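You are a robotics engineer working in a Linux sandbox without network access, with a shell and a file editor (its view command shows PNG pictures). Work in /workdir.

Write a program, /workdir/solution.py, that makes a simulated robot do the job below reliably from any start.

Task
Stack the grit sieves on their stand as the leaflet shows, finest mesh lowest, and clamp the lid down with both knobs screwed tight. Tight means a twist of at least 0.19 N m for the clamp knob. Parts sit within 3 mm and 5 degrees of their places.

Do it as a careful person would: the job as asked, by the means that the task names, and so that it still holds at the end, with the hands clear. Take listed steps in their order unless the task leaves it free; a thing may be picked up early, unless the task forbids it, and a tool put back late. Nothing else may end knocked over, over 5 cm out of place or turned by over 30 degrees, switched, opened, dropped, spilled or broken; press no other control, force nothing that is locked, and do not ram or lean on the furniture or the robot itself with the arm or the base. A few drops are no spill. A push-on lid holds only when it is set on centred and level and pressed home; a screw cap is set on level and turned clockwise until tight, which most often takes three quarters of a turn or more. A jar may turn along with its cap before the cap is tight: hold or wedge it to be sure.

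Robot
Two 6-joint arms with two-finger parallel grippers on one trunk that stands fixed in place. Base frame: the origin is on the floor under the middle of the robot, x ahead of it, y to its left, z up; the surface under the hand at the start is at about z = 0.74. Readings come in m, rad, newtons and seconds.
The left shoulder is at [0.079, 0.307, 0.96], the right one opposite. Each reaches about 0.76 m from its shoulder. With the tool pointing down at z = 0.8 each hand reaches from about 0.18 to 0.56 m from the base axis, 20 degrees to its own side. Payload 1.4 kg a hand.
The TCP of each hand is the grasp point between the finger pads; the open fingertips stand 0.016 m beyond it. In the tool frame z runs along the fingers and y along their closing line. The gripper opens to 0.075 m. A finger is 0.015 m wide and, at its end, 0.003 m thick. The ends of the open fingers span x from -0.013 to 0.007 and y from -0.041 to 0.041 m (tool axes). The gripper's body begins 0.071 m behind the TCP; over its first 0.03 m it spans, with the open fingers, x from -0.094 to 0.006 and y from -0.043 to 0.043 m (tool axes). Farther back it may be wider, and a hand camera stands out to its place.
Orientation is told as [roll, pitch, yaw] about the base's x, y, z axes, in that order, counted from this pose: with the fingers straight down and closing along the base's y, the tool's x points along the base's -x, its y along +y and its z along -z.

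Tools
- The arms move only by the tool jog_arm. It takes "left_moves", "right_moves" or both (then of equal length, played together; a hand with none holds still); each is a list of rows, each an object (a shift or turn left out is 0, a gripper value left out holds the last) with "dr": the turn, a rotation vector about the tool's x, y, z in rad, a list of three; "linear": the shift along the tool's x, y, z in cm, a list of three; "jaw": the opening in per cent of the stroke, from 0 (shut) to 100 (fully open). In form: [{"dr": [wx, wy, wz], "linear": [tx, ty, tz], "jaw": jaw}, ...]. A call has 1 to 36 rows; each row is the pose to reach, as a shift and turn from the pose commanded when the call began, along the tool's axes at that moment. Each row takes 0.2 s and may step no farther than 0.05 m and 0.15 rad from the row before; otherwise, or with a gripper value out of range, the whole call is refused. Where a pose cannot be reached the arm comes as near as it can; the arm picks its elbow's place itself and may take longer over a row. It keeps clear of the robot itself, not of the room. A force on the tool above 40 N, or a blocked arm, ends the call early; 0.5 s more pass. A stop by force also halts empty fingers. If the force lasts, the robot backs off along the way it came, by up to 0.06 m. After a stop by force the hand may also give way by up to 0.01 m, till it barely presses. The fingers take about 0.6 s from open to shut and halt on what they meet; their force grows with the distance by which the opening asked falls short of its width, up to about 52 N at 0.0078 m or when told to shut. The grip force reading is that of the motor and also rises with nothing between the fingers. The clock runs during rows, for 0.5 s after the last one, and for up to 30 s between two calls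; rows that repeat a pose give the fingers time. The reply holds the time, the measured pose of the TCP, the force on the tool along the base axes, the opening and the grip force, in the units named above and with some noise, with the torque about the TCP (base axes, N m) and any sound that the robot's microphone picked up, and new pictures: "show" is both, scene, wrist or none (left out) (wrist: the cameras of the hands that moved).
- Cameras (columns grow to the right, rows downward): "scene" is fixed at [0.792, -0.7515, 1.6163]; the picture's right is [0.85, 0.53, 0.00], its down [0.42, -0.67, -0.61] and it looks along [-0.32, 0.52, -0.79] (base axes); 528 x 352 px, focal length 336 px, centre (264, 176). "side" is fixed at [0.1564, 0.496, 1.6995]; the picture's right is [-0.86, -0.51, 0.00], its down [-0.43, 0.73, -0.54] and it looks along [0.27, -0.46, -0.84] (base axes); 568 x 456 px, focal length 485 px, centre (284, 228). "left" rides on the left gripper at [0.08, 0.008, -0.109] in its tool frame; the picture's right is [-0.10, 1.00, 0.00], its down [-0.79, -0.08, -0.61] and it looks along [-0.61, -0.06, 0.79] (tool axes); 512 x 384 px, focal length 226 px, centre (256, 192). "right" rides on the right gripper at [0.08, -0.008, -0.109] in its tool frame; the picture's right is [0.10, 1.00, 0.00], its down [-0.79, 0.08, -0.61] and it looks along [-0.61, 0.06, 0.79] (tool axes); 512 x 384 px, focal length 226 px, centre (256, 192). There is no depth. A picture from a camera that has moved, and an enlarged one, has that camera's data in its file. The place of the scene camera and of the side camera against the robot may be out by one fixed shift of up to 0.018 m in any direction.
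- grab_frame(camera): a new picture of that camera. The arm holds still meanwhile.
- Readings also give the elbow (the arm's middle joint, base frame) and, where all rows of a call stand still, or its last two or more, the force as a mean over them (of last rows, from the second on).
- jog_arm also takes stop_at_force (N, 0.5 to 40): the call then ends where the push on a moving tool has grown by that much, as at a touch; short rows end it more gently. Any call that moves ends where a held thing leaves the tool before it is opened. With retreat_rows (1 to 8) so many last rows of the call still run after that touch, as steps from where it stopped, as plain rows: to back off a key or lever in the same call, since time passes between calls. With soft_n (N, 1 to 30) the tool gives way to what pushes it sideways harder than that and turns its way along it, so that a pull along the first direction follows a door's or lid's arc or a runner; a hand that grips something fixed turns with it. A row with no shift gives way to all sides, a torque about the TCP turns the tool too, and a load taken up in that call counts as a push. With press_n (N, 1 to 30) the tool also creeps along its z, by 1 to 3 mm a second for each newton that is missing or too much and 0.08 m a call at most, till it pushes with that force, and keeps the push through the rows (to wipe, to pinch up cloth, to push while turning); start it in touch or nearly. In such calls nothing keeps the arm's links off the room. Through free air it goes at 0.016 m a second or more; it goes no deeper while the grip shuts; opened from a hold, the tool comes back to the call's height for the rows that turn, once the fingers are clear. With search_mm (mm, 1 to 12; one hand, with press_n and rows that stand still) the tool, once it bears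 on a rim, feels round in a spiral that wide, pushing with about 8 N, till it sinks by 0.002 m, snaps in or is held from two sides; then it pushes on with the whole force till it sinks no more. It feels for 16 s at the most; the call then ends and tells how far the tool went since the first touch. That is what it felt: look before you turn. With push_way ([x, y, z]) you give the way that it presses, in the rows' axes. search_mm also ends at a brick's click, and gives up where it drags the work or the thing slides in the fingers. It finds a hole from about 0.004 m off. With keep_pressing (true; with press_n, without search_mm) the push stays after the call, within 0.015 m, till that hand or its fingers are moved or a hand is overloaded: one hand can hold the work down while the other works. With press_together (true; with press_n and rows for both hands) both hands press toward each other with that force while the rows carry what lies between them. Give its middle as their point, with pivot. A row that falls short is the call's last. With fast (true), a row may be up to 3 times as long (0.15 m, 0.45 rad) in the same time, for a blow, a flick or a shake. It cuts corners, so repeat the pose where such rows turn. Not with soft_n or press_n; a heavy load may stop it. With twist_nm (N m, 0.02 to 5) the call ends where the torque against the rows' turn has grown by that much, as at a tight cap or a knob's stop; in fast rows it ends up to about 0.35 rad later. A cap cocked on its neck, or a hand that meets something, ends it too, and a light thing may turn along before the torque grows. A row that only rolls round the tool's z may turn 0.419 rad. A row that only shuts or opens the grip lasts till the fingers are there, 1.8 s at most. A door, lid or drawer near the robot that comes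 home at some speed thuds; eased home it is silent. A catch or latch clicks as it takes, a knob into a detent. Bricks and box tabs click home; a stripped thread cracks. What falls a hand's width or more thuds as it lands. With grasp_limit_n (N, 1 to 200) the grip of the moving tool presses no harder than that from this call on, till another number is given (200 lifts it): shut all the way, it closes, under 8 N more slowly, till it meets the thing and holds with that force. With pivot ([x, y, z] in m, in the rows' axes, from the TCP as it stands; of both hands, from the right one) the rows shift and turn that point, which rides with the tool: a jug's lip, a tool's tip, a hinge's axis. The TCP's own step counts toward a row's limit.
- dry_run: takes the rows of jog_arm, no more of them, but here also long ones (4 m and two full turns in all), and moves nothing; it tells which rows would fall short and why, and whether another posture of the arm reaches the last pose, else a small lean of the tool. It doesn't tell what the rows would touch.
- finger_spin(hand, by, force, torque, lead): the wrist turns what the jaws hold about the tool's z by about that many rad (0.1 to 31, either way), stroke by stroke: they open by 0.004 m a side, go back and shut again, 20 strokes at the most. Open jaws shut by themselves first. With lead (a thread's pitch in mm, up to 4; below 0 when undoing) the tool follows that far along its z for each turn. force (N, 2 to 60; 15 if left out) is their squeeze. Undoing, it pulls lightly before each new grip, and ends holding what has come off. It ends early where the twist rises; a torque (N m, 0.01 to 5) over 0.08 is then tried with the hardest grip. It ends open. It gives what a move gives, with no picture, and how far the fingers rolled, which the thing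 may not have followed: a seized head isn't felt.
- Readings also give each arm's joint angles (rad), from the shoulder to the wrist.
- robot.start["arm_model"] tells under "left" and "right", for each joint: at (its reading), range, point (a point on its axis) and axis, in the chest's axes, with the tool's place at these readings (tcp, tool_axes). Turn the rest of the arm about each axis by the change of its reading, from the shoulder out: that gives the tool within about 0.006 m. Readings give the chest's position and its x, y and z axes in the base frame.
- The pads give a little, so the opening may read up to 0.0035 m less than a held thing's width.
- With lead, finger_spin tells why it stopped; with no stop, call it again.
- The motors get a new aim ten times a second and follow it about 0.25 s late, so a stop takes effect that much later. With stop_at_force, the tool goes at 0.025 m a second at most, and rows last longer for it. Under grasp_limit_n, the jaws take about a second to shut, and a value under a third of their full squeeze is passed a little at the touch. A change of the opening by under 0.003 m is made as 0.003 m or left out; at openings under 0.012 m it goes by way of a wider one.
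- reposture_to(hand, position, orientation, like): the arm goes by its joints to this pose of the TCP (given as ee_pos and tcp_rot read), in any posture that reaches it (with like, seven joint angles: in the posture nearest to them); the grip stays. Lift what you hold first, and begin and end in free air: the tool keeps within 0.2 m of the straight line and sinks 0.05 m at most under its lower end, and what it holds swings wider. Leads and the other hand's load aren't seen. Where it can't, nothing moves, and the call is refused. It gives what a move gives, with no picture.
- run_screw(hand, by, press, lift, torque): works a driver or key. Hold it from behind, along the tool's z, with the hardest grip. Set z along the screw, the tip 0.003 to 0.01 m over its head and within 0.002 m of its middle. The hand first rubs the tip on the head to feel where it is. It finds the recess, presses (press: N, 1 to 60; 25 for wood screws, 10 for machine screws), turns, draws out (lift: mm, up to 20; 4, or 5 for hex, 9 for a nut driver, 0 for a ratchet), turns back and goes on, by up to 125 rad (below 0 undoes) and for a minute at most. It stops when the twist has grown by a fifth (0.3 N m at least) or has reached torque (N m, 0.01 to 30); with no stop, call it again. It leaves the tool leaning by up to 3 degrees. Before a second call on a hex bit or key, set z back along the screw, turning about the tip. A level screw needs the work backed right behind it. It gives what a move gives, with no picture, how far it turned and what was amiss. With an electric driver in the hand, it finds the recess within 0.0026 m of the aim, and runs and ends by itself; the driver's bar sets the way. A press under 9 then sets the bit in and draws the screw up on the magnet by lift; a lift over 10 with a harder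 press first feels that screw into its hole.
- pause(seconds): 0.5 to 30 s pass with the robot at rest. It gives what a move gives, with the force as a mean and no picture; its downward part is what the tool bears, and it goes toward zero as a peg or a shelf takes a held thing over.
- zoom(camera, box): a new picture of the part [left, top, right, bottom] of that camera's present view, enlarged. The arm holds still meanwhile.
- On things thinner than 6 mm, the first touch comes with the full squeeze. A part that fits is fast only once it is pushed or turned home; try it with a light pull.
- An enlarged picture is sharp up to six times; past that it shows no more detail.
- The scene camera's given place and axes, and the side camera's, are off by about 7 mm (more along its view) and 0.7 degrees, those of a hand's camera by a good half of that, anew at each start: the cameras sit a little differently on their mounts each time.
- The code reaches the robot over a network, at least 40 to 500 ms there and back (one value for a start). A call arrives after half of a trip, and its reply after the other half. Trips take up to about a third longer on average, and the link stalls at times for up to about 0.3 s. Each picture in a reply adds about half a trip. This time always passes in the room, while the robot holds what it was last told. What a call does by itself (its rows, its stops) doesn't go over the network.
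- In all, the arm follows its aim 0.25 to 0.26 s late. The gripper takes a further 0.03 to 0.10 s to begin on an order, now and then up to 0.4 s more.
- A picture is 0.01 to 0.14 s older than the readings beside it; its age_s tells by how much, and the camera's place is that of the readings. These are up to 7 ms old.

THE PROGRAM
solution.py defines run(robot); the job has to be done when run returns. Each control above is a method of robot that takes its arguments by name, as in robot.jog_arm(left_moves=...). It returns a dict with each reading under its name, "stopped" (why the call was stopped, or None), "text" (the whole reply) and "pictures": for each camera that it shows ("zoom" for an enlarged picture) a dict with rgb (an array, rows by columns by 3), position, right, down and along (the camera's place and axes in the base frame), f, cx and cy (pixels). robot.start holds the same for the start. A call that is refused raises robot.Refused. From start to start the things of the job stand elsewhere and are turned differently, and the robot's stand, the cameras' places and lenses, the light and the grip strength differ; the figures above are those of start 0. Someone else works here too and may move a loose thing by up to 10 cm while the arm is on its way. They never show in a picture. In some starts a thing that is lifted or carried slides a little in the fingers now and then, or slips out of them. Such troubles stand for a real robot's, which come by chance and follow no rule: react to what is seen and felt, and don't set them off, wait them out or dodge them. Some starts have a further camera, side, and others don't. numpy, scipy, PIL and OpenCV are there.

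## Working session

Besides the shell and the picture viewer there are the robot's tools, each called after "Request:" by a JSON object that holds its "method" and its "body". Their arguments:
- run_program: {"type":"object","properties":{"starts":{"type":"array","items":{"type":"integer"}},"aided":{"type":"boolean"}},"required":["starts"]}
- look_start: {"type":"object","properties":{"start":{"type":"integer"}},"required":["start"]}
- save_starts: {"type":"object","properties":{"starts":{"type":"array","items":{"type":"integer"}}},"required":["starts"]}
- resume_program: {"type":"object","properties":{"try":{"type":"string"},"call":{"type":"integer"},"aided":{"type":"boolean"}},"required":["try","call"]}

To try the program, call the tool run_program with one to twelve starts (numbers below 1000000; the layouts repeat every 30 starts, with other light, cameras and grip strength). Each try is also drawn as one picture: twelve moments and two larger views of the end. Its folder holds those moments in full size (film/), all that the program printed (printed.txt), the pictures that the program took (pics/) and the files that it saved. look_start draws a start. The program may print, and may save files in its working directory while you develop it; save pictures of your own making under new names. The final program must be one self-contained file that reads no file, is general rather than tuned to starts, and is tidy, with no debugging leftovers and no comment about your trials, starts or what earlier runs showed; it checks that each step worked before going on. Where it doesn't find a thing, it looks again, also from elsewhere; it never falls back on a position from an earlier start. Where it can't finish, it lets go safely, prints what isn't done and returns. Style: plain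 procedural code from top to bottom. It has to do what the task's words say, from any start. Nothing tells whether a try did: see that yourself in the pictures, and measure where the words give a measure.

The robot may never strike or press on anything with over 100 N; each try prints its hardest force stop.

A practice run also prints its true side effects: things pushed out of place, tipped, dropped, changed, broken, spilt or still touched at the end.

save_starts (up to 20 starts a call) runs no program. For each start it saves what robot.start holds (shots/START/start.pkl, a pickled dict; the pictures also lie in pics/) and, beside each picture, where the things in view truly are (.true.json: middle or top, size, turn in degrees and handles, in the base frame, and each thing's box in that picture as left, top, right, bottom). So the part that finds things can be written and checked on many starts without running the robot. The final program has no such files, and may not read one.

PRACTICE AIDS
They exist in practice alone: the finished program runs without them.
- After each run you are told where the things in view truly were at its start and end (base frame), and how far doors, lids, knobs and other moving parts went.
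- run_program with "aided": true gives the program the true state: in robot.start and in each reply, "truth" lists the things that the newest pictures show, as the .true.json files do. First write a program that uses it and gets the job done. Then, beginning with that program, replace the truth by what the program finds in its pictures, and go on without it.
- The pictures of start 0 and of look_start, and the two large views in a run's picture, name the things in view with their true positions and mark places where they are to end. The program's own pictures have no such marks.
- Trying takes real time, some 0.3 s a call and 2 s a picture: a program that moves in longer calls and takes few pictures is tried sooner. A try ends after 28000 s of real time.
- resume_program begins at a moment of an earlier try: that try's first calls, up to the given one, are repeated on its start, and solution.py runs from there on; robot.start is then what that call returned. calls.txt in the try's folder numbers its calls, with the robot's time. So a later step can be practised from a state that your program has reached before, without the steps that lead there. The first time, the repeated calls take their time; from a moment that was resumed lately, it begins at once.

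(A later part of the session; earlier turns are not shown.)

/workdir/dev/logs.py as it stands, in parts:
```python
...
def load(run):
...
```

```bash
cd /workdir && ls shots | sort -n | tr '\n' ' '; echo; ls runs | grep '^043' | tr '\n' ' '; echo; ls shots/0 shots/0/pics 2>/dev/null; python - <<'E'
import json,glob
f=sorted(glob.glob('shots/1/**/*scene*.true.json',recursive=True))
print(f)
d=json.load(open(f[0]))
print(type(d))
for t in (d if isinstance(d,list) else d.get('things',d.items())): print(str(t)[:260])
E
```

```text
0 1 2 3 4 5 6 7 8 9 10 11 12 13 14 15 16 17 18 19 
043_start120025 043_start18733 043_start205519 043_start298642 043_start333461 043_start450011 043_start512876 043_start640950 043_start733187 043_start77104 043_start815308 043_start962765 
shots/0:
pics
start.pkl

shots/0/pics:
000_left.json
000_left.png
000_left.true.json
000_right.json
000_right.png
000_right.true.json
000_scene.json
000_scene.png
000_scene.true.json
000_side.json
000_side.png
000_side.true.json
['shots/1/pics/000_scene.true.json']
<class 'dict'>
{'name': 'sieve stand', 'centre': [0.504, -0.221, 0.863], 'size': [0.2, 0.12, 0.246], 'yaw': 9.0, 'tilt': 0, 'foot_top_z': [0.74, 0.986], 'box': [233, 73, 300, 171]}
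{'name': 'catch pan', 'centre': [0.364, -0.057, 0.757], 'size': [0.084, 0.084, 0.034], 'yaw': -74.0, 'tilt': 0, 'foot_top_z': [0.74, 0.774], 'box': [192, 128, 217, 150]}
{'name': 'sieve frame', 'centre': [0.52, -0.064, 0.758], 'size': [0.084, 0.084, 0.036], 'yaw': -24.0, 'tilt': 0, 'foot_top_z': [0.74, 0.776], 'box': [232, 115, 255, 135]}
{'name': 'red mesh insert', 'centre': [0.451, -0.377, 0.752], 'size': [0.077, 0.077, 0.024], 'yaw': 23.0, 'tilt': 0, 'foot_top_z': [0.74, 0.764], 'box': [271, 170, 297, 189]}
{'name': 'sieve frame', 'centre': [0.44, 0.07, 0.758], 'size': [0.084, 0.084, 0.036], 'yaw': -103.0, 'tilt': 0, 'foot_top_z': [0.74, 0.776], 'box': [194, 107, 217, 126]}
{'name': 'yellow mesh insert', 'centre': [0.308, -0.578, 0.752], 'size': [0.077, 0.077, 0.024], 'yaw': -81.0, 'tilt': 0, 'foot_top_z': [0.74, 0.764], 'box': [276, 230, 308, 258]}
{'name': 'sieve frame', 'centre': [0.468, 0.209, 0.758], 'size': [0.084, 0.084, 0.036], 'yaw': 141.0, 'tilt': 0, 'foot_top_z': [0.74, 0.776], 'box': [183, 92, 205, 109]}
{'name': 'green mesh insert', 'centre': [0.276, -0.208, 0.752], 'size': [0.077, 0.077, 0.024], 'yaw': 51.0, 'tilt': 0, 'foot_top_z': [0.74, 0.764], 'box': [191, 164, 217, 183]}
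{'name': 'sieve frame', 'centre': [0.306, 0.072, 0.758], 'size': [0.084, 0.084, 0.036], 'yaw': -78.0, 'tilt': 0, 'foot_top_z': [0.74, 0.776], 'box': [159, 118, 185, 138]}
{'name': 'blue mesh insert', 'centre': [0.498, -0.548, 0.752], 'size': [0.077, 0.077, 0.024], 'yaw': -136.0, 'tilt': 0, 'foot_top_z': [0.74, 0.764], 'box': [323, 193, 352, 216]}
{'name': 'filling collar', 'centre': [0.297, 0.236, 0.762], 'size': [0.084, 0.084, 0.044], 'yaw': 111.0, 'tilt': 0, 'foot_top_z': [0.74, 0.784], 'box': [147, 100, 163, 120]}
{'name': 'sieve lid', 'centre': [0.334, -0.76, 0.755], 'size': [0.084, 0.084, 0.03], 'yaw': -156.0, 'tilt': 0, 'foot_top_z': [0.74, 0.77], 'box': [336, 273, 375, 308]}
{'name': 'clamp bar', 'centre': [0.259, -0.379, 0.746], 'size': [0.19, 0.024, 0.012], 'yaw': 78.0, 'tilt': 0, 'foot_top_z': [0.74, 0.752], 'box': [215, 184, 248, 234]}
{'name': 'clamp knob', 'centre': [0.387, -0.632, 0.747], 'size': [0.026, 0.026, 0.015], 'yaw': 25.0, 'tilt': 0, 'foot_top_z': [0.74, 0.755], 'box': [325, 236, 336, 247]}
{'name': 'clamp knob', 'centre': [0.395, -0.492, 0.747], 'size': [0.026, 0.026, 0.015], 'yaw': -157.0, 'tilt': 0, 'foot_top_z': [0.74, 0.755], 'box': [290, 203, 300, 213]}
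{'name': 'small blue echeveria', 'centre': [0.336, 0.621, 0.77], 'size': [0.04, 0.04, 0.06], 'yaw': -90.0, 'tilt': 0, 'foot_top_z': [0.74, 0.8]}
```

Request:
{"method": "run_program", "body": {"starts": [141001,252002,363003,474006,585007,696008,807009,918015,129016,237018,348022,459027], "aided": false}}

```text
start 141001: the program ran to its end; ended at 1402 s after 771 calls; force stops 0; side effects: none; picture: runs/044_start141001/film.png
truly, at the start (base frame, m): sieve stand middle [0.504, -0.221, 0.863], turned 9.0 degrees; catch pan middle [0.364, -0.056, 0.757], turned -74.0 degrees; sieve frame middle [0.52, -0.064, 0.758], turned -24.0 degrees; red mesh insert middle [0.451, -0.377, 0.752], turned 23.0 degrees; sieve frame middle [0.44, 0.071, 0.758], turned -103.0 degrees; yellow mesh insert middle [0.308, -0.578, 0.752], turned -81.0 degrees; sieve frame middle [0.468, 0.21, 0.758], turned 141.0 degrees; green mesh insert middle [0.276, -0.208, 0.752], turned 51.0 degrees; sieve frame middle [0.306, 0.072, 0.758], turned -78.0 degrees; blue mesh insert middle [0.498, -0.547, 0.752], turned -136.0 degrees; filling collar middle [0.297, 0.236, 0.762], turned 112.0 degrees; sieve lid middle [0.334, -0.76, 0.755], turned -156.0 degrees; clamp bar middle [0.259, -0.379, 0.746], turned 78.0 degrees; clamp knob middle [0.388, -0.632, 0.747], turned 25.0 degrees; clamp knob middle [0.395, -0.492, 0.747], turned -157.0 degrees
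truly, at the end (base frame, m): sieve stand middle [0.504, -0.221, 0.863], turned 9.0 degrees; catch pan middle [0.504, -0.221, 0.773], turned -134.0 degrees; sieve frame middle [0.503, -0.221, 0.8], turned -63.0 degrees; red mesh insert middle [0.504, -0.221, 0.802], turned -26.0 degrees; sieve frame middle [0.503, -0.22, 0.828], turned -145.0 degrees; yellow mesh insert middle [0.504, -0.22, 0.83], turned 77.0 degrees; sieve frame middle [0.504, -0.22, 0.884], turned 65.0 degrees; green mesh insert middle [0.503, -0.22, 0.858], turned -86.0 degrees; sieve frame middle [0.503, -0.219, 0.856], turned -113.0 degrees; blue mesh insert middle [0.504, -0.221, 0.886], turned -14.0 degrees; filling collar middle [0.504, -0.221, 0.916], turned 45.0 degrees; sieve lid middle [0.504, -0.221, 0.945], turned -78.0 degrees; clamp bar middle [0.505, -0.221, 0.967], turned -172.0 degrees; clamp knob middle [0.427, -0.233, 0.98], turned 69.0 degrees; clamp knob middle [0.581, -0.209, 0.98], turned -131.0 degrees; small blue echeveria middle [0.336, 0.621, 0.77], turned -90.0 degrees
A knob bears a twist of 0.37 N m.
A knob bears a twist of 0.36 N m.
The sieves are stacked and clamped.

start 252002: the program ran to its end; ended at 1365 s after 716 calls; force stops 0; side effects: none; picture: runs/044_start252002/film.png
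truly, at the start (base frame, m): sieve stand middle [0.496, -0.2, 0.863], turned -90.0 degrees; catch pan middle [0.334, -0.02, 0.757], turned -22.0 degrees; sieve frame middle [0.344, -0.192, 0.758], turned 44.0 degrees; red mesh insert middle [0.547, -0.415, 0.752], turned -68.0 degrees; sieve frame middle [0.497, 0.058, 0.758], turned -150.0 degrees; yellow mesh insert middle [0.412, -0.541, 0.752], turned -8.0 degrees; sieve frame middle [0.702, 0.251, 0.758], turned 146.0 degrees; green mesh insert middle [0.419, -0.418, 0.752], turned 102.0 degrees; sieve frame middle [0.358, 0.1, 0.758], turned 5.0 degrees; blue mesh insert middle [0.618, -0.535, 0.752], turned 121.0 degrees; filling collar middle [0.429, 0.215, 0.762], turned 14.0 degrees; sieve lid middle [0.554, -0.69, 0.755], turned 116.0 degrees; clamp bar middle [0.651, -0.215, 0.746], turned 100.0 degrees; clamp knob middle [0.3, -0.413, 0.747], turned 75.0 degrees; clamp knob middle [0.525, -0.542, 0.747], turned 38.0 degrees
truly, at the end (base frame, m): sieve stand middle [0.496, -0.2, 0.863], turned -90.0 degrees; catch pan middle [0.496, -0.2, 0.773], turned -47.0 degrees; sieve frame middle [0.495, -0.201, 0.8], turned 63.0 degrees; red mesh insert middle [0.496, -0.201, 0.802], turned -39.0 degrees; sieve frame middle [0.496, -0.201, 0.828], turned -125.0 degrees; yellow mesh insert middle [0.496, -0.2, 0.83], turned 37.0 degrees; sieve frame middle [0.495, -0.199, 0.884], turned 91.0 degrees; green mesh insert middle [0.496, -0.2, 0.858], turned 125.0 degrees; sieve frame middle [0.496, -0.2, 0.856], turned 15.0 degrees; blue mesh insert middle [0.495, -0.2, 0.886], turned 160.0 degrees; filling collar middle [0.495, -0.199, 0.916], turned -29.0 degrees; sieve lid middle [0.496, -0.199, 0.945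], turned 169.0 degrees; clamp bar middle [0.497, -0.2, 0.967], turned -90.0 degrees; clamp knob middle [0.496, -0.278, 0.98], turned 93.0 degrees; clamp knob middle [0.496, -0.122, 0.98], turned 68.0 degrees; small blue echeveria middle [0.386, 0.671, 0.77], turned -90.0 degrees
A knob bears a twist of 0.31 N m.
A knob bears a twist of 0.38 N m.
The sieves are stacked and clamped.

start 363003: the program ran to its end; ended at 1512 s after 719 calls; force stops 0; side effects: none; picture: runs/044_start363003/film.png
truly, at the start (base frame, m): sieve stand middle [0.535, 0.049, 0.863], turned -139.0 degrees; catch pan middle [0.464, 0.227, 0.757], turned -77.0 degrees; sieve frame middle [0.478, 0.399, 0.758], turned 112.0 degrees; red mesh insert middle [0.522, -0.126, 0.752], turned -95.0 degrees; sieve frame middle [0.605, 0.3, 0.758], turned -2.0 degrees; yellow mesh insert middle [0.417, -0.425, 0.752], turned 37.0 degrees; sieve frame middle [0.325, 0.481, 0.758], turned -144.0 degrees; green mesh insert middle [0.295, -0.184, 0.752], turned -145.0 degrees; sieve frame middle [0.304, 0.098, 0.758], turned -145.0 degrees; blue mesh insert middle [0.476, -0.258, 0.752], turned -173.0 degrees; filling collar middle [0.279, 0.339, 0.762], turned 85.0 degrees; sieve lid middle [0.577, -0.417, 0.755], turned 177.0 degrees; clamp bar middle [0.388, 0.048, 0.746], turned -90.0 degrees; clamp knob middle [0.604, -0.124, 0.747], turned -58.0 degrees; clamp knob middle [0.441, -0.113, 0.747], turned 106.0 degrees
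truly, at the end (base frame, m): sieve stand middle [0.535, 0.049, 0.863], turned -139.0 degrees; catch pan middle [0.535, 0.049, 0.773], turned -55.0 degrees; sieve frame middle [0.535, 0.049, 0.856], turned 116.0 degrees; red mesh insert middle [0.535, 0.051, 0.802], turned -116.0 degrees; sieve frame middle [0.535, 0.049, 0.828], turned 10.0 degrees; yellow mesh insert middle [0.536, 0.049, 0.83], turned 42.0 degrees; sieve frame middle [0.535, 0.049, 0.884], turned 177.0 degrees; green mesh insert middle [0.535, 0.05, 0.858], turned -114.0 degrees; sieve frame middle [0.535, 0.05, 0.8], turned -92.0 degrees; blue mesh insert middle [0.535, 0.049, 0.886], turned -126.0 degrees; filling collar middle [0.534, 0.049, 0.916], turned 114.0 degrees; sieve lid middle [0.533, 0.05, 0.945], turned -138.0 degrees; clamp bar middle [0.534, 0.05, 0.967], turned -139.0 degrees; clamp knob middle [0.593, 0.101, 0.98], turned -21.0 degrees; clamp knob middle [0.476, -0.002, 0.98], turned 96.0 degrees
A knob bears a twist of 0.49 N m.
A knob bears a twist of 0.42 N m.
The sieves are stacked and clamped.

start 474006: the program ran to its end; ended at 1355 s after 685 calls; force stops 0; side effects: none; picture: runs/044_start474006/film.png
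truly, at the start (base frame, m): sieve stand middle [0.477, 0.054, 0.863], turned -85.0 degrees; catch pan middle [0.247, 0.158, 0.757], turned -172.0 degrees; sieve frame middle [0.464, 0.225, 0.758], turned -76.0 degrees; red mesh insert middle [0.47, -0.128, 0.752], turned -95.0 degrees; sieve frame middle [0.304, 0.275, 0.758], turned 110.0 degrees; yellow mesh insert middle [0.294, -0.347, 0.752], turned -163.0 degrees; sieve frame middle [0.559, 0.513, 0.758], turned -124.0 degrees; green mesh insert middle [0.365, -0.165, 0.752], turned -178.0 degrees; sieve frame middle [0.455, 0.35, 0.758], turned -176.0 degrees; blue mesh insert middle [0.46, -0.234, 0.752], turned -88.0 degrees; filling collar middle [0.328, 0.465, 0.762], turned -65.0 degrees; sieve lid middle [0.248, -0.142, 0.755], turned -79.0 degrees; clamp bar middle [0.348, 0.074, 0.746], turned -81.0 degrees; clamp knob middle [0.615, -0.301, 0.747], turned -95.0 degrees; clamp knob middle [0.323, -0.24, 0.747], turned -63.0 degrees; leaflet middle [0.707, -0.022, 0.873], turned -102.0 degrees
truly, at the end (base frame, m): sieve stand middle [0.477, 0.054, 0.863], turned -85.0 degrees; catch pan middle [0.477, 0.055, 0.773], turned 106.0 degrees; sieve frame middle [0.477, 0.055, 0.8], turned -86.0 degrees; red mesh insert middle [0.477, 0.055, 0.802], turned -101.0 degrees; sieve frame middle [0.478, 0.055, 0.828], turned 8.0 degrees; yellow mesh insert middle [0.479, 0.056, 0.83], turned -66.0 degrees; sieve frame middle [0.479, 0.054, 0.884], turned 146.0 degrees; green mesh insert middle [0.479, 0.054, 0.858], turned -178.0 degrees; sieve frame middle [0.479, 0.055, 0.856], turned 121.0 degrees; blue mesh insert middle [0.478, 0.054, 0.886], turned -77.0 degrees; filling collar middle [0.479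, 0.054, 0.916], turned -125.0 degrees; sieve lid middle [0.478, 0.054, 0.945], turned -35.0 degrees; clamp bar middle [0.477, 0.054, 0.967], turned -86.0 degrees; clamp knob middle [0.471, 0.132, 0.98], turned -67.0 degrees; clamp knob middle [0.484, -0.024, 0.98], turned -96.0 degrees
A knob bears a twist of 0.36 N m.
A knob bears a twist of 0.35 N m.
The sieves are stacked and clamped.

start 585007: the program ran to its end; ended at 1498 s after 698 calls; force stops 0; side effects: none; picture: runs/044_start585007/film.png
truly, at the start (base frame, m): sieve stand middle [0.459, 0.057, 0.863], turned -92.0 degrees; catch pan middle [0.289, 0.209, 0.757], turned 109.0 degrees; sieve frame middle [0.546, 0.231, 0.758], turned -10.0 degrees; red mesh insert middle [0.32, 0.046, 0.752], turned -78.0 degrees; sieve frame middle [0.611, 0.367, 0.758], turned 40.0 degrees; yellow mesh insert middle [0.281, -0.29, 0.752], turned -20.0 degrees; sieve frame middle [0.49, 0.517, 0.758], turned -128.0 degrees; green mesh insert middle [0.295, -0.126, 0.752], turned 70.0 degrees; sieve frame middle [0.433, 0.366, 0.758], turned -115.0 degrees; blue mesh insert middle [0.546, -0.24, 0.752], turned -112.0 degrees; filling collar middle [0.282, 0.436, 0.762], turned 47.0 degrees; sieve lid middle [0.532, -0.364, 0.755], turned 162.0 degrees; clamp bar middle [0.485, -0.122, 0.746], turned -156.0 degrees; clamp knob middle [0.449, -0.246, 0.747], turned 28.0 degrees; clamp knob middle [0.376, -0.46, 0.747], turned 131.0 degrees
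truly, at the end (base frame, m): sieve stand middle [0.459, 0.057, 0.863], turned -92.0 degrees; catch pan middle [0.46, 0.056, 0.773], turned 113.0 degrees; sieve frame middle [0.46, 0.057, 0.8], turned -61.0 degrees; red mesh insert middle [0.459, 0.058, 0.802], turned -25.0 degrees; sieve frame middle [0.46, 0.057, 0.856], turned -27.0 degrees; yellow mesh insert middle [0.46, 0.057, 0.83], turned -66.0 degrees; sieve frame middle [0.459, 0.057, 0.884], turned 124.0 degrees; green mesh insert middle [0.459, 0.057, 0.858], turned 115.0 degrees; sieve frame middle [0.46, 0.057, 0.828], turned 174.0 degrees; blue mesh insert middle [0.46, 0.056, 0.886], turned -103.0 degrees; filling collar middle [0.458, 0.056, 0.916], turned -38.0 degrees; sieve lid middle [0.46, 0.056, 0.945], turned -147.0 degrees; clamp bar middle [0.458, 0.056, 0.967], turned -92.0 degrees; clamp knob middle [0.462, 0.135, 0.98], turned 84.0 degrees; clamp knob middle [0.457, -0.021, 0.98], turned 175.0 degrees
A knob bears a twist of 0.31 N m.
A knob bears a twist of 0.31 N m.
The sieves are stacked and clamped.

start 696008: the program ran to its end; ended at 1675 s after 754 calls; force stops 0; side effects: none; picture: runs/044_start696008/film.png
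truly, at the start (base frame, m): sieve stand middle [0.486, 0.125, 0.863], turned -115.0 degrees; catch pan middle [0.379, 0.33, 0.757], turned -82.0 degrees; sieve frame middle [0.529, 0.31, 0.758], turned 79.0 degrees; red mesh insert middle [0.267, -0.054, 0.752], turned 34.0 degrees; sieve frame middle [0.437, 0.452, 0.758], turned -82.0 degrees; yellow mesh insert middle [0.3, -0.235, 0.752], turned -87.0 degrees; sieve frame middle [0.317, 0.516, 0.758], turned -177.0 degrees; green mesh insert middle [0.402, -0.071, 0.752], turned 152.0 degrees; sieve frame middle [0.236, 0.385, 0.758], turned -62.0 degrees; blue mesh insert middle [0.303, -0.357, 0.752], turned -71.0 degrees; filling collar middle [0.404, 0.647, 0.762], turned -94.0 degrees; sieve lid middle [0.53, -0.12, 0.755], turned -162.0 degrees; clamp bar middle [0.296, 0.14, 0.746], turned -86.0 degrees; clamp knob middle [0.578, -0.259, 0.747], turned -52.0 degrees; clamp knob middle [0.421, -0.268, 0.747], turned -166.0 degrees
truly, at the end (base frame, m): sieve stand middle [0.486, 0.125, 0.863], turned -115.0 degrees; catch pan middle [0.485, 0.124, 0.773], turned -104.0 degrees; sieve frame middle [0.485, 0.124, 0.8], turned 89.0 degrees; red mesh insert middle [0.486, 0.124, 0.802], turned 64.0 degrees; sieve frame middle [0.486, 0.125, 0.828], turned -88.0 degrees; yellow mesh insert middle [0.486, 0.125, 0.83], turned -41.0 degrees; sieve frame middle [0.485, 0.124, 0.884], turned -171.0 degrees; green mesh insert middle [0.485, 0.124, 0.858], turned 174.0 degrees; sieve frame middle [0.485, 0.124, 0.856], turned 142.0 degrees; blue mesh insert middle [0.485, 0.124, 0.886], turned -10.0 degrees; filling collar middle [0.485, 0.124, 0.916], turned -129.0 degrees; sieve lid middle [0.485,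 0.125, 0.945], turned -147.0 degrees; clamp bar middle [0.485, 0.125, 0.967], turned -116.0 degrees; clamp knob middle [0.519, 0.196, 0.98], turned -4.0 degrees; clamp knob middle [0.452, 0.055, 0.98], turned -143.0 degrees
A knob bears a twist of 0.34 N m.
A knob bears a twist of 0.37 N m.
The sieves are stacked and clamped.

start 807009: the program ran to its end; ended at 1415 s after 670 calls; force stops 0; side effects: none; picture: runs/044_start807009/film.png
truly, at the start (base frame, m): sieve stand middle [0.468, 0.135, 0.863], turned -88.0 degrees; catch pan middle [0.31, 0.234, 0.757], turned -108.0 degrees; sieve frame middle [0.283, 0.071, 0.758], turned -79.0 degrees; red mesh insert middle [0.604, 0.049, 0.752], turned -15.0 degrees; sieve frame middle [0.485, 0.358, 0.758], turned -142.0 degrees; yellow mesh insert middle [0.352, -0.219, 0.752], turned -177.0 degrees; sieve frame middle [0.606, 0.538, 0.758], turned 119.0 degrees; green mesh insert middle [0.302, -0.103, 0.752], turned 139.0 degrees; sieve frame middle [0.341, 0.372, 0.758], turned -24.0 degrees; blue mesh insert middle [0.367, -0.369, 0.752], turned -124.0 degrees; filling collar middle [0.387, 0.498, 0.762], turned 110.0 degrees; sieve lid middle [0.522, -0.34, 0.755], turned 165.0 degrees; clamp bar middle [0.545, -0.103, 0.746], turned -154.0 degrees; clamp knob middle [0.445, -0.011, 0.747], turned 98.0 degrees; clamp knob middle [0.608, -0.242, 0.747], turned -32.0 degrees
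truly, at the end (base frame, m): sieve stand middle [0.467, 0.135, 0.863], turned -88.0 degrees; catch pan middle [0.468, 0.136, 0.773], turned -118.0 degrees; sieve frame middle [0.469, 0.136, 0.8], turned -90.0 degrees; red mesh insert middle [0.468, 0.135, 0.802], turned -22.0 degrees; sieve frame middle [0.468, 0.135, 0.828], turned 153.0 degrees; yellow mesh insert middle [0.468, 0.135, 0.83], turned -118.0 degrees; sieve frame middle [0.468, 0.135, 0.884], turned 64.0 degrees; green mesh insert middle [0.468, 0.136, 0.858], turned -171.0 degrees; sieve frame middle [0.467, 0.135, 0.856], turned -96.0 degrees; blue mesh insert middle [0.467, 0.134, 0.886], turned -84.0 degrees; filling collar middle [0.467, 0.134, 0.916], turned 37.0 degrees; sieve lid middle [0.467, 0.135, 0.945], turned -143.0 degrees; clamp bar middle [0.468, 0.135, 0.967], turned -89.0 degrees; clamp knob middle [0.47, 0.057, 0.98], turned 15.0 degrees; clamp knob middle [0.465, 0.213, 0.98], turned 20.0 degrees
A knob bears a twist of 0.39 N m.
A knob bears a twist of 0.33 N m.
The sieves are stacked and clamped.

start 918015: the program ran to its end; ended at 1460 s after 722 calls; force stops 0; side effects: none; picture: runs/044_start918015/film.png
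truly, at the start (base frame, m): sieve stand middle [0.579, 0.002, 0.863], turned -87.0 degrees; catch pan middle [0.399, 0.209, 0.757], turned -91.0 degrees; sieve frame middle [0.533, 0.181, 0.758], turned -85.0 degrees; red mesh insert middle [0.565, -0.176, 0.752], turned -76.0 degrees; sieve frame middle [0.571, 0.326, 0.758], turned 73.0 degrees; yellow mesh insert middle [0.4, -0.379, 0.752], turned 104.0 degrees; sieve frame middle [0.49, 0.516, 0.758], turned 33.0 degrees; green mesh insert middle [0.399, -0.191, 0.752], turned -116.0 degrees; sieve frame middle [0.457, 0.039, 0.758], turned 180.0 degrees; blue mesh insert middle [0.524, -0.284, 0.752], turned -103.0 degrees; filling collar middle [0.391, 0.362, 0.762], turned -126.0 degrees; sieve lid middle [0.531, -0.41, 0.755], turned -34.0 degrees; clamp bar middle [0.341, -0.009, 0.746], turned -113.0 degrees; clamp knob middle [0.373, -0.303, 0.747], turned -89.0 degrees; clamp knob middle [0.305, -0.214, 0.747], turned 11.0 degrees
truly, at the end (base frame, m): sieve stand middle [0.579, 0.002, 0.863], turned -87.0 degrees; catch pan middle [0.579, 0.003, 0.773], turned -113.0 degrees; sieve frame middle [0.579, 0.003, 0.828], turned -110.0 degrees; red mesh insert middle [0.579, 0.004, 0.802], turned -81.0 degrees; sieve frame middle [0.579, 0.003, 0.856], turned 23.0 degrees; yellow mesh insert middle [0.58, 0.003, 0.83], turned 127.0 degrees; sieve frame middle [0.579, 0.003, 0.884], turned -11.0 degrees; green mesh insert middle [0.578, 0.003, 0.858], turned -122.0 degrees; sieve frame middle [0.579, 0.003, 0.8], turned -175.0 degrees; blue mesh insert middle [0.579, 0.003, 0.886], turned -62.0 degrees; filling collar middle [0.579, 0.004, 0.916], turned -178.0 degrees; sieve lid middle [0.579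, 0.003, 0.945], turned 12.0 degrees; clamp bar middle [0.58, 0.003, 0.967], turned -87.0 degrees; clamp knob middle [0.575, 0.08, 0.98], turned -66.0 degrees; clamp knob middle [0.583, -0.075, 0.98], turned -47.0 degrees
A knob bears a twist of 0.37 N m.
A knob bears a twist of 0.37 N m.
The sieves are stacked and clamped.

start 129016: the program ran to its end; ended at 1404 s after 693 calls; force stops 0; side effects: none; picture: runs/044_start129016/film.png
truly, at the start (base frame, m): sieve stand middle [0.496, 0.1, 0.863], turned -90.0 degrees; catch pan middle [0.35, 0.262, 0.757], turned 52.0 degrees; sieve frame middle [0.491, 0.283, 0.758], turned -87.0 degrees; red mesh insert middle [0.541, -0.093, 0.752], turned -146.0 degrees; sieve frame middle [0.626, 0.365, 0.758], turned -82.0 degrees; yellow mesh insert middle [0.35, 0.1, 0.752], turned 134.0 degrees; sieve frame middle [0.614, 0.523, 0.758], turned -49.0 degrees; green mesh insert middle [0.35, -0.149, 0.752], turned -147.0 degrees; sieve frame middle [0.389, 0.421, 0.758], turned 110.0 degrees; blue mesh insert middle [0.525, -0.256, 0.752], turned 140.0 degrees; filling collar middle [0.458, 0.579, 0.762], turned 41.0 degrees; sieve lid middle [0.352, -0.341, 0.755], turned 138.0 degrees; clamp bar middle [0.597, 0.144, 0.746], turned 88.0 degrees; clamp knob middle [0.433, -0.186, 0.747], turned 173.0 degrees; clamp knob middle [0.329, -0.244, 0.747], turned -175.0 degrees
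truly, at the end (base frame, m): sieve stand middle [0.496, 0.1, 0.863], turned -90.0 degrees; catch pan middle [0.496, 0.1, 0.773], turned -6.0 degrees; sieve frame middle [0.496, 0.1, 0.8], turned -113.0 degrees; red mesh insert middle [0.495, 0.099, 0.802], turned -153.0 degrees; sieve frame middle [0.496, 0.099, 0.828], turned -147.0 degrees; yellow mesh insert middle [0.497, 0.098, 0.83], turned 163.0 degrees; sieve frame middle [0.495, 0.1, 0.884], turned -98.0 degrees; green mesh insert middle [0.496, 0.099, 0.858], turned -93.0 degrees; sieve frame middle [0.495, 0.1, 0.856], turned 33.0 degrees; blue mesh insert middle [0.495, 0.099, 0.886], turned 147.0 degrees; filling collar middle [0.495, 0.101, 0.916], turned -46.0 degrees; sieve lid middle [0.496, 0.1, 0.945], turned -154.0 degrees; clamp bar middle [0.496, 0.099, 0.967], turned -90.0 degrees; clamp knob middle [0.496, 0.178, 0.98], turned -171.0 degrees; clamp knob middle [0.496, 0.022, 0.98], turned -161.0 degrees
A knob bears a twist of 0.33 N m.
A knob bears a twist of 0.42 N m.
The sieves are stacked and clamped.

start 237018: the program ran to its end; ended at 1412 s after 786 calls; force stops 0; side effects: none; picture: runs/044_start237018/film.png
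truly, at the start (base frame, m): sieve stand middle [0.557, 0.003, 0.863], turned -95.0 degrees; catch pan middle [0.374, 0.168, 0.757], turned 71.0 degrees; sieve frame middle [0.488, 0.187, 0.758], turned -88.0 degrees; red mesh insert middle [0.575, -0.167, 0.752], turned 162.0 degrees; sieve frame middle [0.5, 0.326, 0.758], turned -119.0 degrees; yellow mesh insert middle [0.457, -0.18, 0.752], turned 142.0 degrees; sieve frame middle [0.647, 0.399, 0.758], turned -164.0 degrees; green mesh insert middle [0.33, -0.179, 0.752], turned 15.0 degrees; sieve frame middle [0.3, 0.282, 0.758], turned -179.0 degrees; blue mesh insert middle [0.54, -0.291, 0.752], turned 89.0 degrees; filling collar middle [0.368, 0.446, 0.762], turned 91.0 degrees; sieve lid middle [0.505, -0.405, 0.755], turned 46.0 degrees; clamp bar middle [0.374, -0.029, 0.746], turned -38.0 degrees; clamp knob middle [0.355, -0.431, 0.747], turned -145.0 degrees; clamp knob middle [0.372, -0.346, 0.747], turned 141.0 degrees
truly, at the end (base frame, m): sieve stand middle [0.557, 0.003, 0.863], turned -95.0 degrees; catch pan middle [0.558, 0.003, 0.773], turned 81.0 degrees; sieve frame middle [0.558, 0.003, 0.8], turned -137.0 degrees; red mesh insert middle [0.557, 0.004, 0.802], turned 125.0 degrees; sieve frame middle [0.557, 0.004, 0.828], turned 178.0 degrees; yellow mesh insert middle [0.557, 0.004, 0.83], turned 172.0 degrees; sieve frame middle [0.557, 0.004, 0.884], turned 143.0 degrees; green mesh insert middle [0.556, 0.003, 0.858], turned 62.0 degrees; sieve frame middle [0.557, 0.004, 0.856], turned 135.0 degrees; blue mesh insert middle [0.557, 0.003, 0.886], turned 104.0 degrees; filling collar middle [0.557, 0.004, 0.916], turned 30.0 degrees; sieve lid middle [0.559, 0.004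, 0.945], turned 84.0 degrees; clamp bar middle [0.557, 0.004, 0.967], turned 85.0 degrees; clamp knob middle [0.551, -0.074, 0.98], turned -117.0 degrees; clamp knob middle [0.564, 0.081, 0.98], turned -162.0 degrees
A knob bears a twist of 0.38 N m.
A knob bears a twist of 0.37 N m.
The sieves are stacked and clamped.

start 348022: the program ran to its end; ended at 1729 s after 961 calls; force stops 0; side effects: none; picture: runs/044_start348022/film.png
truly, at the start (base frame, m): sieve stand middle [0.545, -0.207, 0.863], turned 6.0 degrees; catch pan middle [0.3, -0.145, 0.757], turned 6.0 degrees; sieve frame middle [0.608, -0.051, 0.758], turned 73.0 degrees; red mesh insert middle [0.612, -0.356, 0.752], turned -43.0 degrees; sieve frame middle [0.564, 0.078, 0.758], turned -79.0 degrees; yellow mesh insert middle [0.402, -0.398, 0.752], turned 107.0 degrees; sieve frame middle [0.52, 0.258, 0.758], turned -51.0 degrees; green mesh insert middle [0.387, -0.52, 0.752], turned 91.0 degrees; sieve frame middle [0.389, 0.096, 0.758], turned 171.0 degrees; blue mesh insert middle [0.604, -0.49, 0.752], turned -99.0 degrees; filling collar middle [0.354, 0.267, 0.762], turned -19.0 degrees; sieve lid middle [0.431, -0.632, 0.755], turned 147.0 degrees; clamp bar middle [0.393, -0.094, 0.746], turned -88.0 degrees; clamp knob middle [0.657, -0.568, 0.747], turned -163.0 degrees; clamp knob middle [0.307, -0.366, 0.747], turned 162.0 degrees; small blue echeveria middle [0.386, 0.671, 0.77], turned -90.0 degrees
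truly, at the end (base frame, m): sieve stand middle [0.545, -0.207, 0.863], turned 6.0 degrees; catch pan middle [0.545, -0.207, 0.773], turned 2.0 degrees; sieve frame middle [0.545, -0.208, 0.8], turned 83.0 degrees; red mesh insert middle [0.545, -0.208, 0.802], turned 55.0 degrees; sieve frame middle [0.545, -0.208, 0.828], turned -68.0 degrees; yellow mesh insert middle [0.545, -0.208, 0.83], turned -155.0 degrees; sieve frame middle [0.545, -0.208, 0.884], turned -123.0 degrees; green mesh insert middle [0.546, -0.208, 0.858], turned -147.0 degrees; sieve frame middle [0.546, -0.208, 0.856], turned 125.0 degrees; blue mesh insert middle [0.546, -0.209, 0.886], turned -2.0 degrees; filling collar middle [0.545, -0.209, 0.916], turned -50.0 degrees; sieve lid middle [0.545, -0.209, 0.945], turned -160.0 degrees; clamp bar middle [0.546, -0.207, 0.967], turned -174.0 degrees; clamp knob middle [0.468, -0.215, 0.98], turned -143.0 degrees; clamp knob middle [0.623, -0.199, 0.98], turned -150.0 degrees; small blue echeveria middle [0.386, 0.671, 0.77], turned -90.0 degrees
A knob bears a twist of 0.29 N m.
A knob bears a twist of 0.39 N m.
The sieves are stacked and clamped.

start 459027: the program ran to its end; ended at 1375 s after 733 calls; force stops 0; side effects: none; picture: runs/044_start459027/film.png
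truly, at the start (base frame, m): sieve stand middle [0.499, 0.008, 0.863], turned -113.0 degrees; catch pan middle [0.376, 0.227, 0.757], turned -97.0 degrees; sieve frame middle [0.549, 0.221, 0.758], turned 96.0 degrees; red mesh insert middle [0.255, 0.061, 0.752], turned -97.0 degrees; sieve frame middle [0.591, 0.351, 0.758], turned -108.0 degrees; yellow mesh insert middle [0.407, -0.232, 0.752], turned 18.0 degrees; sieve frame middle [0.48, 0.538, 0.758], turned -81.0 degrees; green mesh insert middle [0.309, -0.11, 0.752], turned 46.0 degrees; sieve frame middle [0.443, 0.348, 0.758], turned -79.0 degrees; blue mesh insert middle [0.525, -0.29, 0.752], turned 52.0 degrees; filling collar middle [0.269, 0.426, 0.762], turned 83.0 degrees; sieve lid middle [0.386, -0.427, 0.755], turned -180.0 degrees; clamp bar middle [0.261, 0.234, 0.746], turned -92.0 degrees; clamp knob middle [0.566, -0.191, 0.747], turned 13.0 degrees; clamp knob middle [0.419, -0.349, 0.747], turned 48.0 degrees
truly, at the end (base frame, m): sieve stand middle [0.499, 0.008, 0.863], turned -113.0 degrees; catch pan middle [0.5, 0.008, 0.773], turned -109.0 degrees; sieve frame middle [0.499, 0.009, 0.8], turned 35.0 degrees; red mesh insert middle [0.499, 0.01, 0.802], turned -60.0 degrees; sieve frame middle [0.499, 0.008, 0.856], turned 165.0 degrees; yellow mesh insert middle [0.499, 0.009, 0.83], turned -10.0 degrees; sieve frame middle [0.499, 0.008, 0.884], turned 170.0 degrees; green mesh insert middle [0.499, 0.009, 0.858], turned 68.0 degrees; sieve frame middle [0.499, 0.008, 0.828], turned -171.0 degrees; blue mesh insert middle [0.5, 0.007, 0.886], turned 53.0 degrees; filling collar middle [0.5, 0.007, 0.916], turned -30.0 degrees; sieve lid middle [0.5, 0.008, 0.945],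 turned -120.0 degrees; clamp bar middle [0.499, 0.008, 0.967], turned -113.0 degrees; clamp knob middle [0.529, 0.08, 0.98], turned 46.0 degrees; clamp knob middle [0.469, -0.064, 0.98], turned 67.0 degrees
The pan slipped out of the fingers.
The bar slipped out of the fingers.
A knob bears a twist of 0.34 N m.
A knob bears a twist of 0.35 N m.
The sieves are stacked and clamped.
```

View /workdir/runs/044_start459027/film.png

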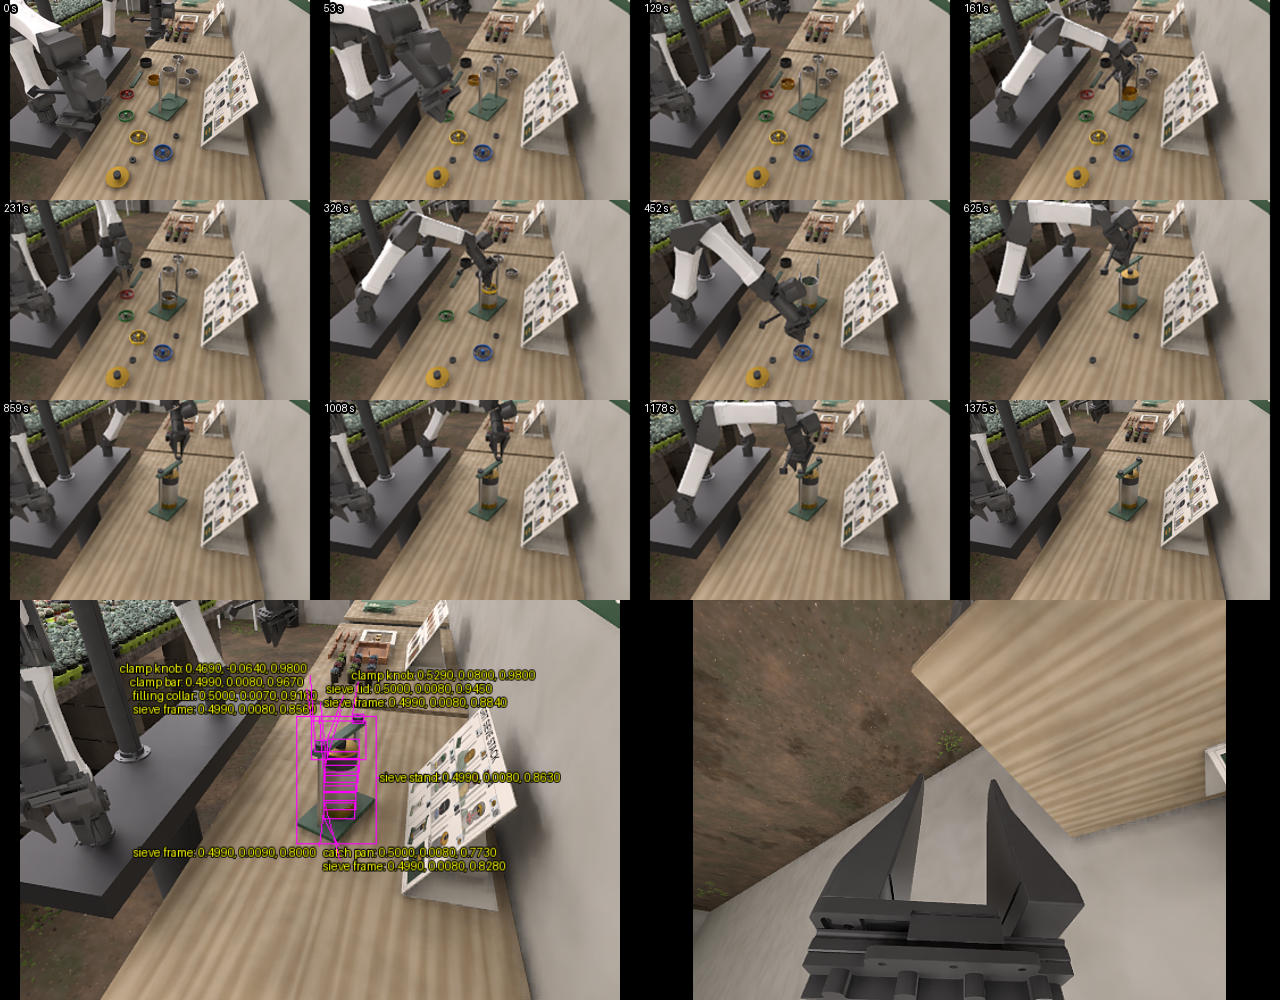

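View /workdir/runs/044_start348022/film.png

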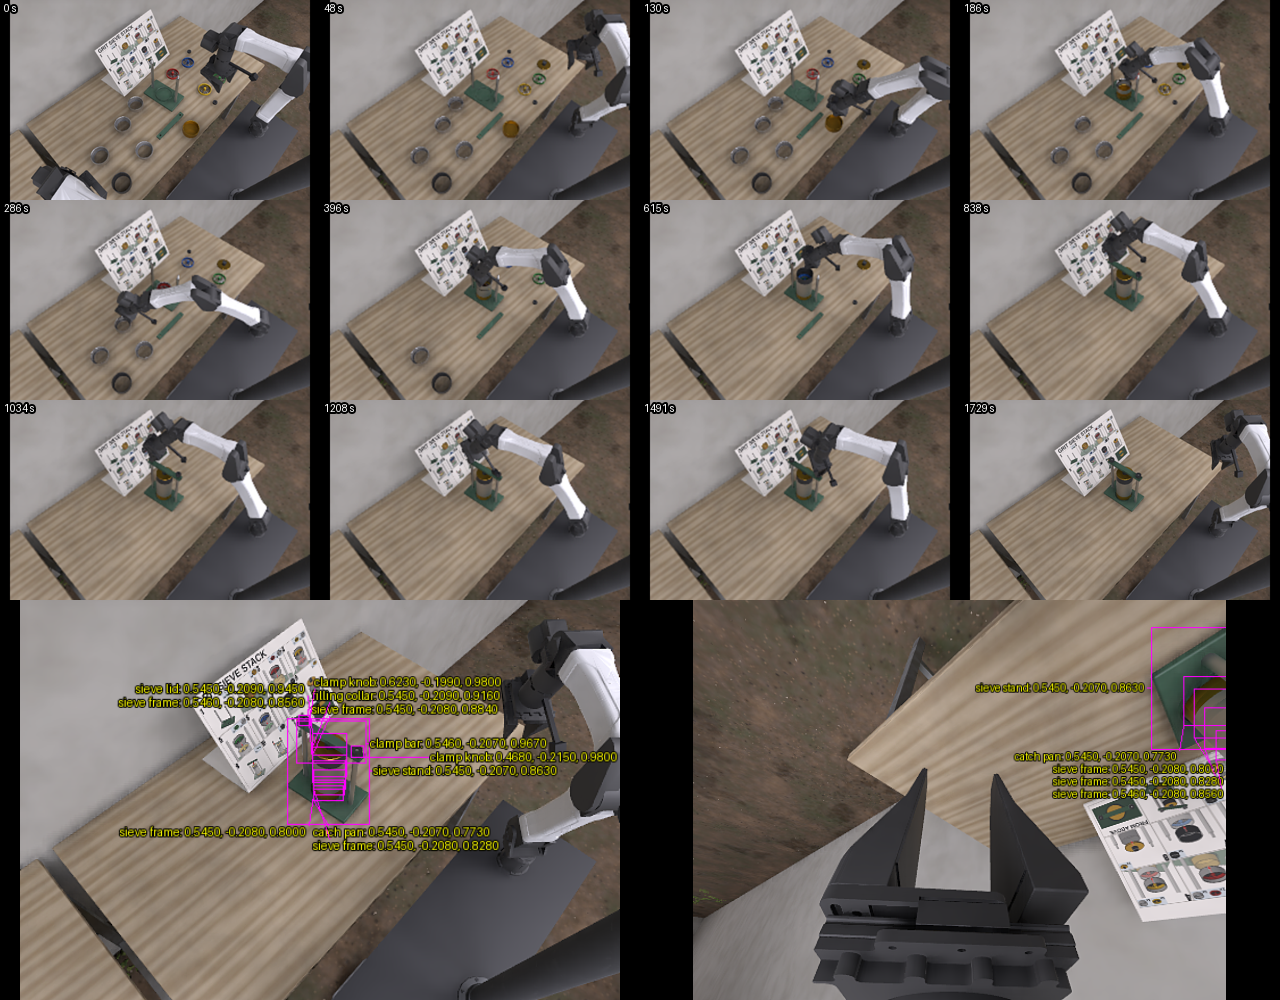

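```bash
cd /workdir && grep -H slipped runs/043_*/printed.txt runs/044_*/printed.txt; grep -h "twist" runs/04[34]_*/printed.txt | sort | uniq -c; ls runs/044_start348022/pics | head -12; ls runs/044_start348022/pics | wc -l; cat runs/044_start348022/pics/$(ls runs/044_start348022/pics | grep json | grep -v true | sed -n 8p)
```

```text
runs/043_start18733/printed.txt:The bar slipped out of the fingers.
runs/043_start205519/printed.txt:The frame slipped out of the fingers.
runs/043_start298642/printed.txt:The lid slipped out of the fingers.
runs/043_start512876/printed.txt:The collar slipped out of the fingers.
runs/043_start640950/printed.txt:The frame slipped out of the fingers.
runs/043_start77104/printed.txt:The frame slipped out of the fingers.
runs/043_start77104/printed.txt:The collar slipped out of the fingers.
runs/044_start459027/printed.txt:The pan slipped out of the fingers.
runs/044_start459027/printed.txt:The bar slipped out of the fingers.
      1 A knob bears a twist of 0.29 N m.
      1 A knob bears a twist of 0.30 N m.
      4 A knob bears a twist of 0.31 N m.
      1 A knob bears a twist of 0.32 N m.
      3 A knob bears a twist of 0.33 N m.
      8 A knob bears a twist of 0.34 N m.
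      2 A knob bears a twist of 0.35 N m.
      4 A knob bears a twist of 0.36 N m.
     10 A knob bears a twist of 0.37 N m.
      3 A knob bears a twist of 0.38 N m.
      4 A knob bears a twist of 0.39 N m.
      2 A knob bears a twist of 0.40 N m.
      1 A knob bears a twist of 0.41 N m.
      3 A knob bears a twist of 0.42 N m.
      1 A knob bears a twist of 0.49 N m.
000_left.json
000_left.png
000_right.json
000_right.png
000_scene.json
000_scene.png
000_side.json
000_side.png
006_zoom.json
006_zoom.png
007_zoom.json
007_zoom.png
538
{"position": [0.3139, 0.4585, 1.1088], "right": [0.5772, 0.816, 0.031], "down": [0.4013, -0.3165, 0.8596], "along": [0.7112, -0.4837, -0.5102], "f": 424.4, "cx": 481.9, "cy": 361.4, "age_s": 0.034}
```

```bash
cd /workdir && cat > /tmp/leaf.py <<'E'
import glob,cv2,numpy as np,re,json
from concurrent.futures import ThreadPoolExecutor
runs={}
for d in sorted(glob.glob('runs/04[0-4]_start*')):
    runs.setdefault(int(d.split('start')[1])%30,[]).append(d)
print(sorted(runs))
def white(f):
    im=cv2.imread(f).astype(np.float32)
    g=cv2.cvtColor(im,cv2.COLOR_BGR2GRAY)
    sat=(im.max(2)-im.min(2))/(im.max(2)+1)
    e=cv2.blur((cv2.Canny(g.astype(np.uint8),80,160)>0).astype(np.float32),(25,25))
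    return float(((sat<0.15)&(g>np.percentile(g,99)*0.8)&(e>0.06)).mean())
fs=sorted(glob.glob(runs[22][-1]+'/pics/*_zoom.png'))[:40]
best=sorted(fs,key=white)[::-1][:6]
print(best)
ims=[cv2.resize(cv2.imread(f),(512,384)) for f in best]
cv2.imwrite('/tmp/m.png',np.vstack([np.hstack(ims[:3]),np.hstack(ims[3:])]))
E
python /tmp/leaf.py; ls pics dev/lab 2>/dev/null | head -30; ls /tmp/*leaf* dev/*leaf* 2>/dev/null
```

```text
[0, 1, 2, 3, 4, 5, 6, 7, 8, 9, 10, 11, 12, 13, 14, 15, 16, 17, 18, 19, 20, 21, 22, 23, 24, 25, 26, 27, 28, 29]
['runs/044_start348022/pics/048_zoom.png', 'runs/044_start348022/pics/049_zoom.png', 'runs/044_start348022/pics/058_zoom.png', 'runs/044_start348022/pics/057_zoom.png', 'runs/044_start348022/pics/047_zoom.png', 'runs/044_start348022/pics/037_zoom.png']
dev/lab:
020_start0.pkl
020_start11.pkl
020_start12.pkl
020_start15.pkl
020_start16.pkl
020_start18.pkl
020_start2.pkl
020_start5.pkl
020_start7.pkl
020_start8.pkl
020_start9.pkl
021_start31.pkl
021_start33.pkl
021_start34.pkl
021_start36.pkl
021_start40.pkl
021_start42.pkl
021_start43.pkl
021_start44.pkl
021_start45.pkl
021_start47.pkl
021_start48.pkl
021_start49.pkl
022_start61.pkl
022_start63.pkl
022_start66.pkl
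022_start70.pkl
022_start73.pkl
022_start79.pkl
/tmp/leaf.py
```

View /tmp/m.png

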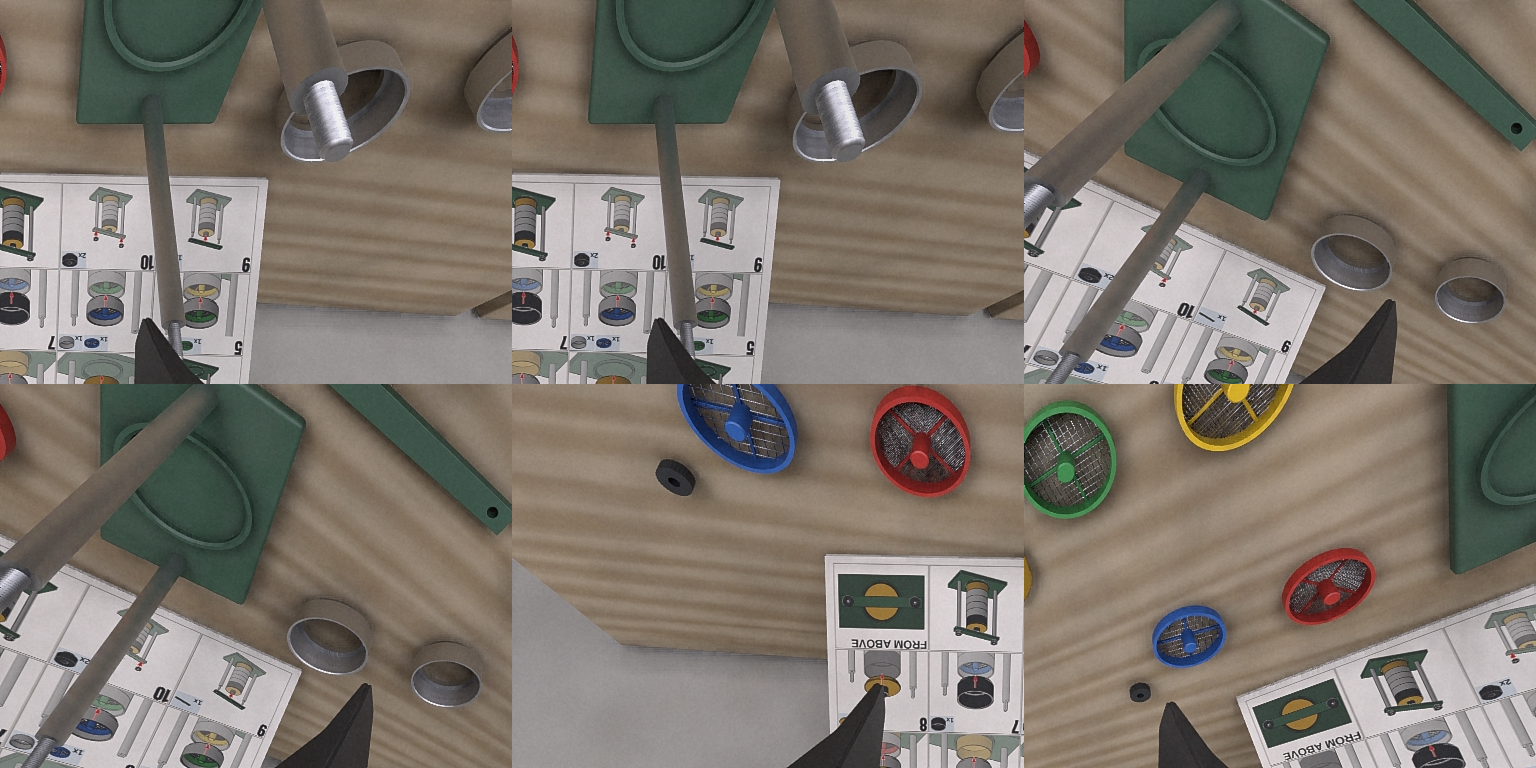

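```bash
cd /workdir && cat > /tmp/leaf2.py <<'E'
import glob,cv2,numpy as np
runs={}
for d in sorted(glob.glob('runs/04[0-4]_start*')):
    runs.setdefault(int(d.split('start')[1])%30,[]).append(d)
sift=cv2.SIFT_create(1500)
ref=cv2.imread('runs/044_start348022/pics/048_zoom.png'); s=ref.shape[1]/512
mask=np.zeros(ref.shape[:2],np.uint8); mask[int(178*s):,:int(262*s)]=255; mask[int(310*s):,int(130*s):int(215*s)]=0
k0,d0=sift.detectAndCompute(ref,mask)
A=np.array([[-1/s,0,262],[0,-1/s,372],[0,0,1]])
bf=cv2.BFMatcher(); tiles=[]
for lay in sorted(runs):
    best=(0,np.zeros((130,300,3),np.uint8))
    for d in runs[lay][-2:]:
        for f in sorted(glob.glob(d+'/pics/*_zoom.png'))[:70]:
            im=cv2.imread(f); k,de=sift.detectAndCompute(im,None)
            if de is None or len(k)<20: continue
            m=[a for a,b in bf.knnMatch(d0,de,k=2) if a.distance<0.8*b.distance]
            if len(m)<15: continue
            H,inl=cv2.findHomography(np.float32([k[a.trainIdx].pt for a in m]),np.float32([k0[a.queryIdx].pt for a in m]),cv2.RANSAC,4)
            if H is None or inl.sum()<15: continue
            w=cv2.warpPerspective(im,A@H,(300,130),flags=cv2.INTER_AREA)
            r=cv2.warpPerspective(ref,A,(300,130))
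            g=lambda x:cv2.GaussianBlur(x.mean(2)[:,:260],(0,0),2).ravel()
            sc=(w.mean(2)>110).mean()*(np.corrcoef(g(w),g(r))[0,1]>0.3)
            if sc>best[0]: best=(sc,w)
    t=best[1].copy(); cv2.putText(t,str(lay),(2,125),0,0.6,(0,0,255),2); tiles.append(t)
cv2.imwrite('/tmp/m.png',np.vstack([np.hstack(tiles[i:i+5]) for i in range(0,30,5)]))
E
timeout 560 python /tmp/leaf2.py; echo rc $?
```

```text
rc 0
```

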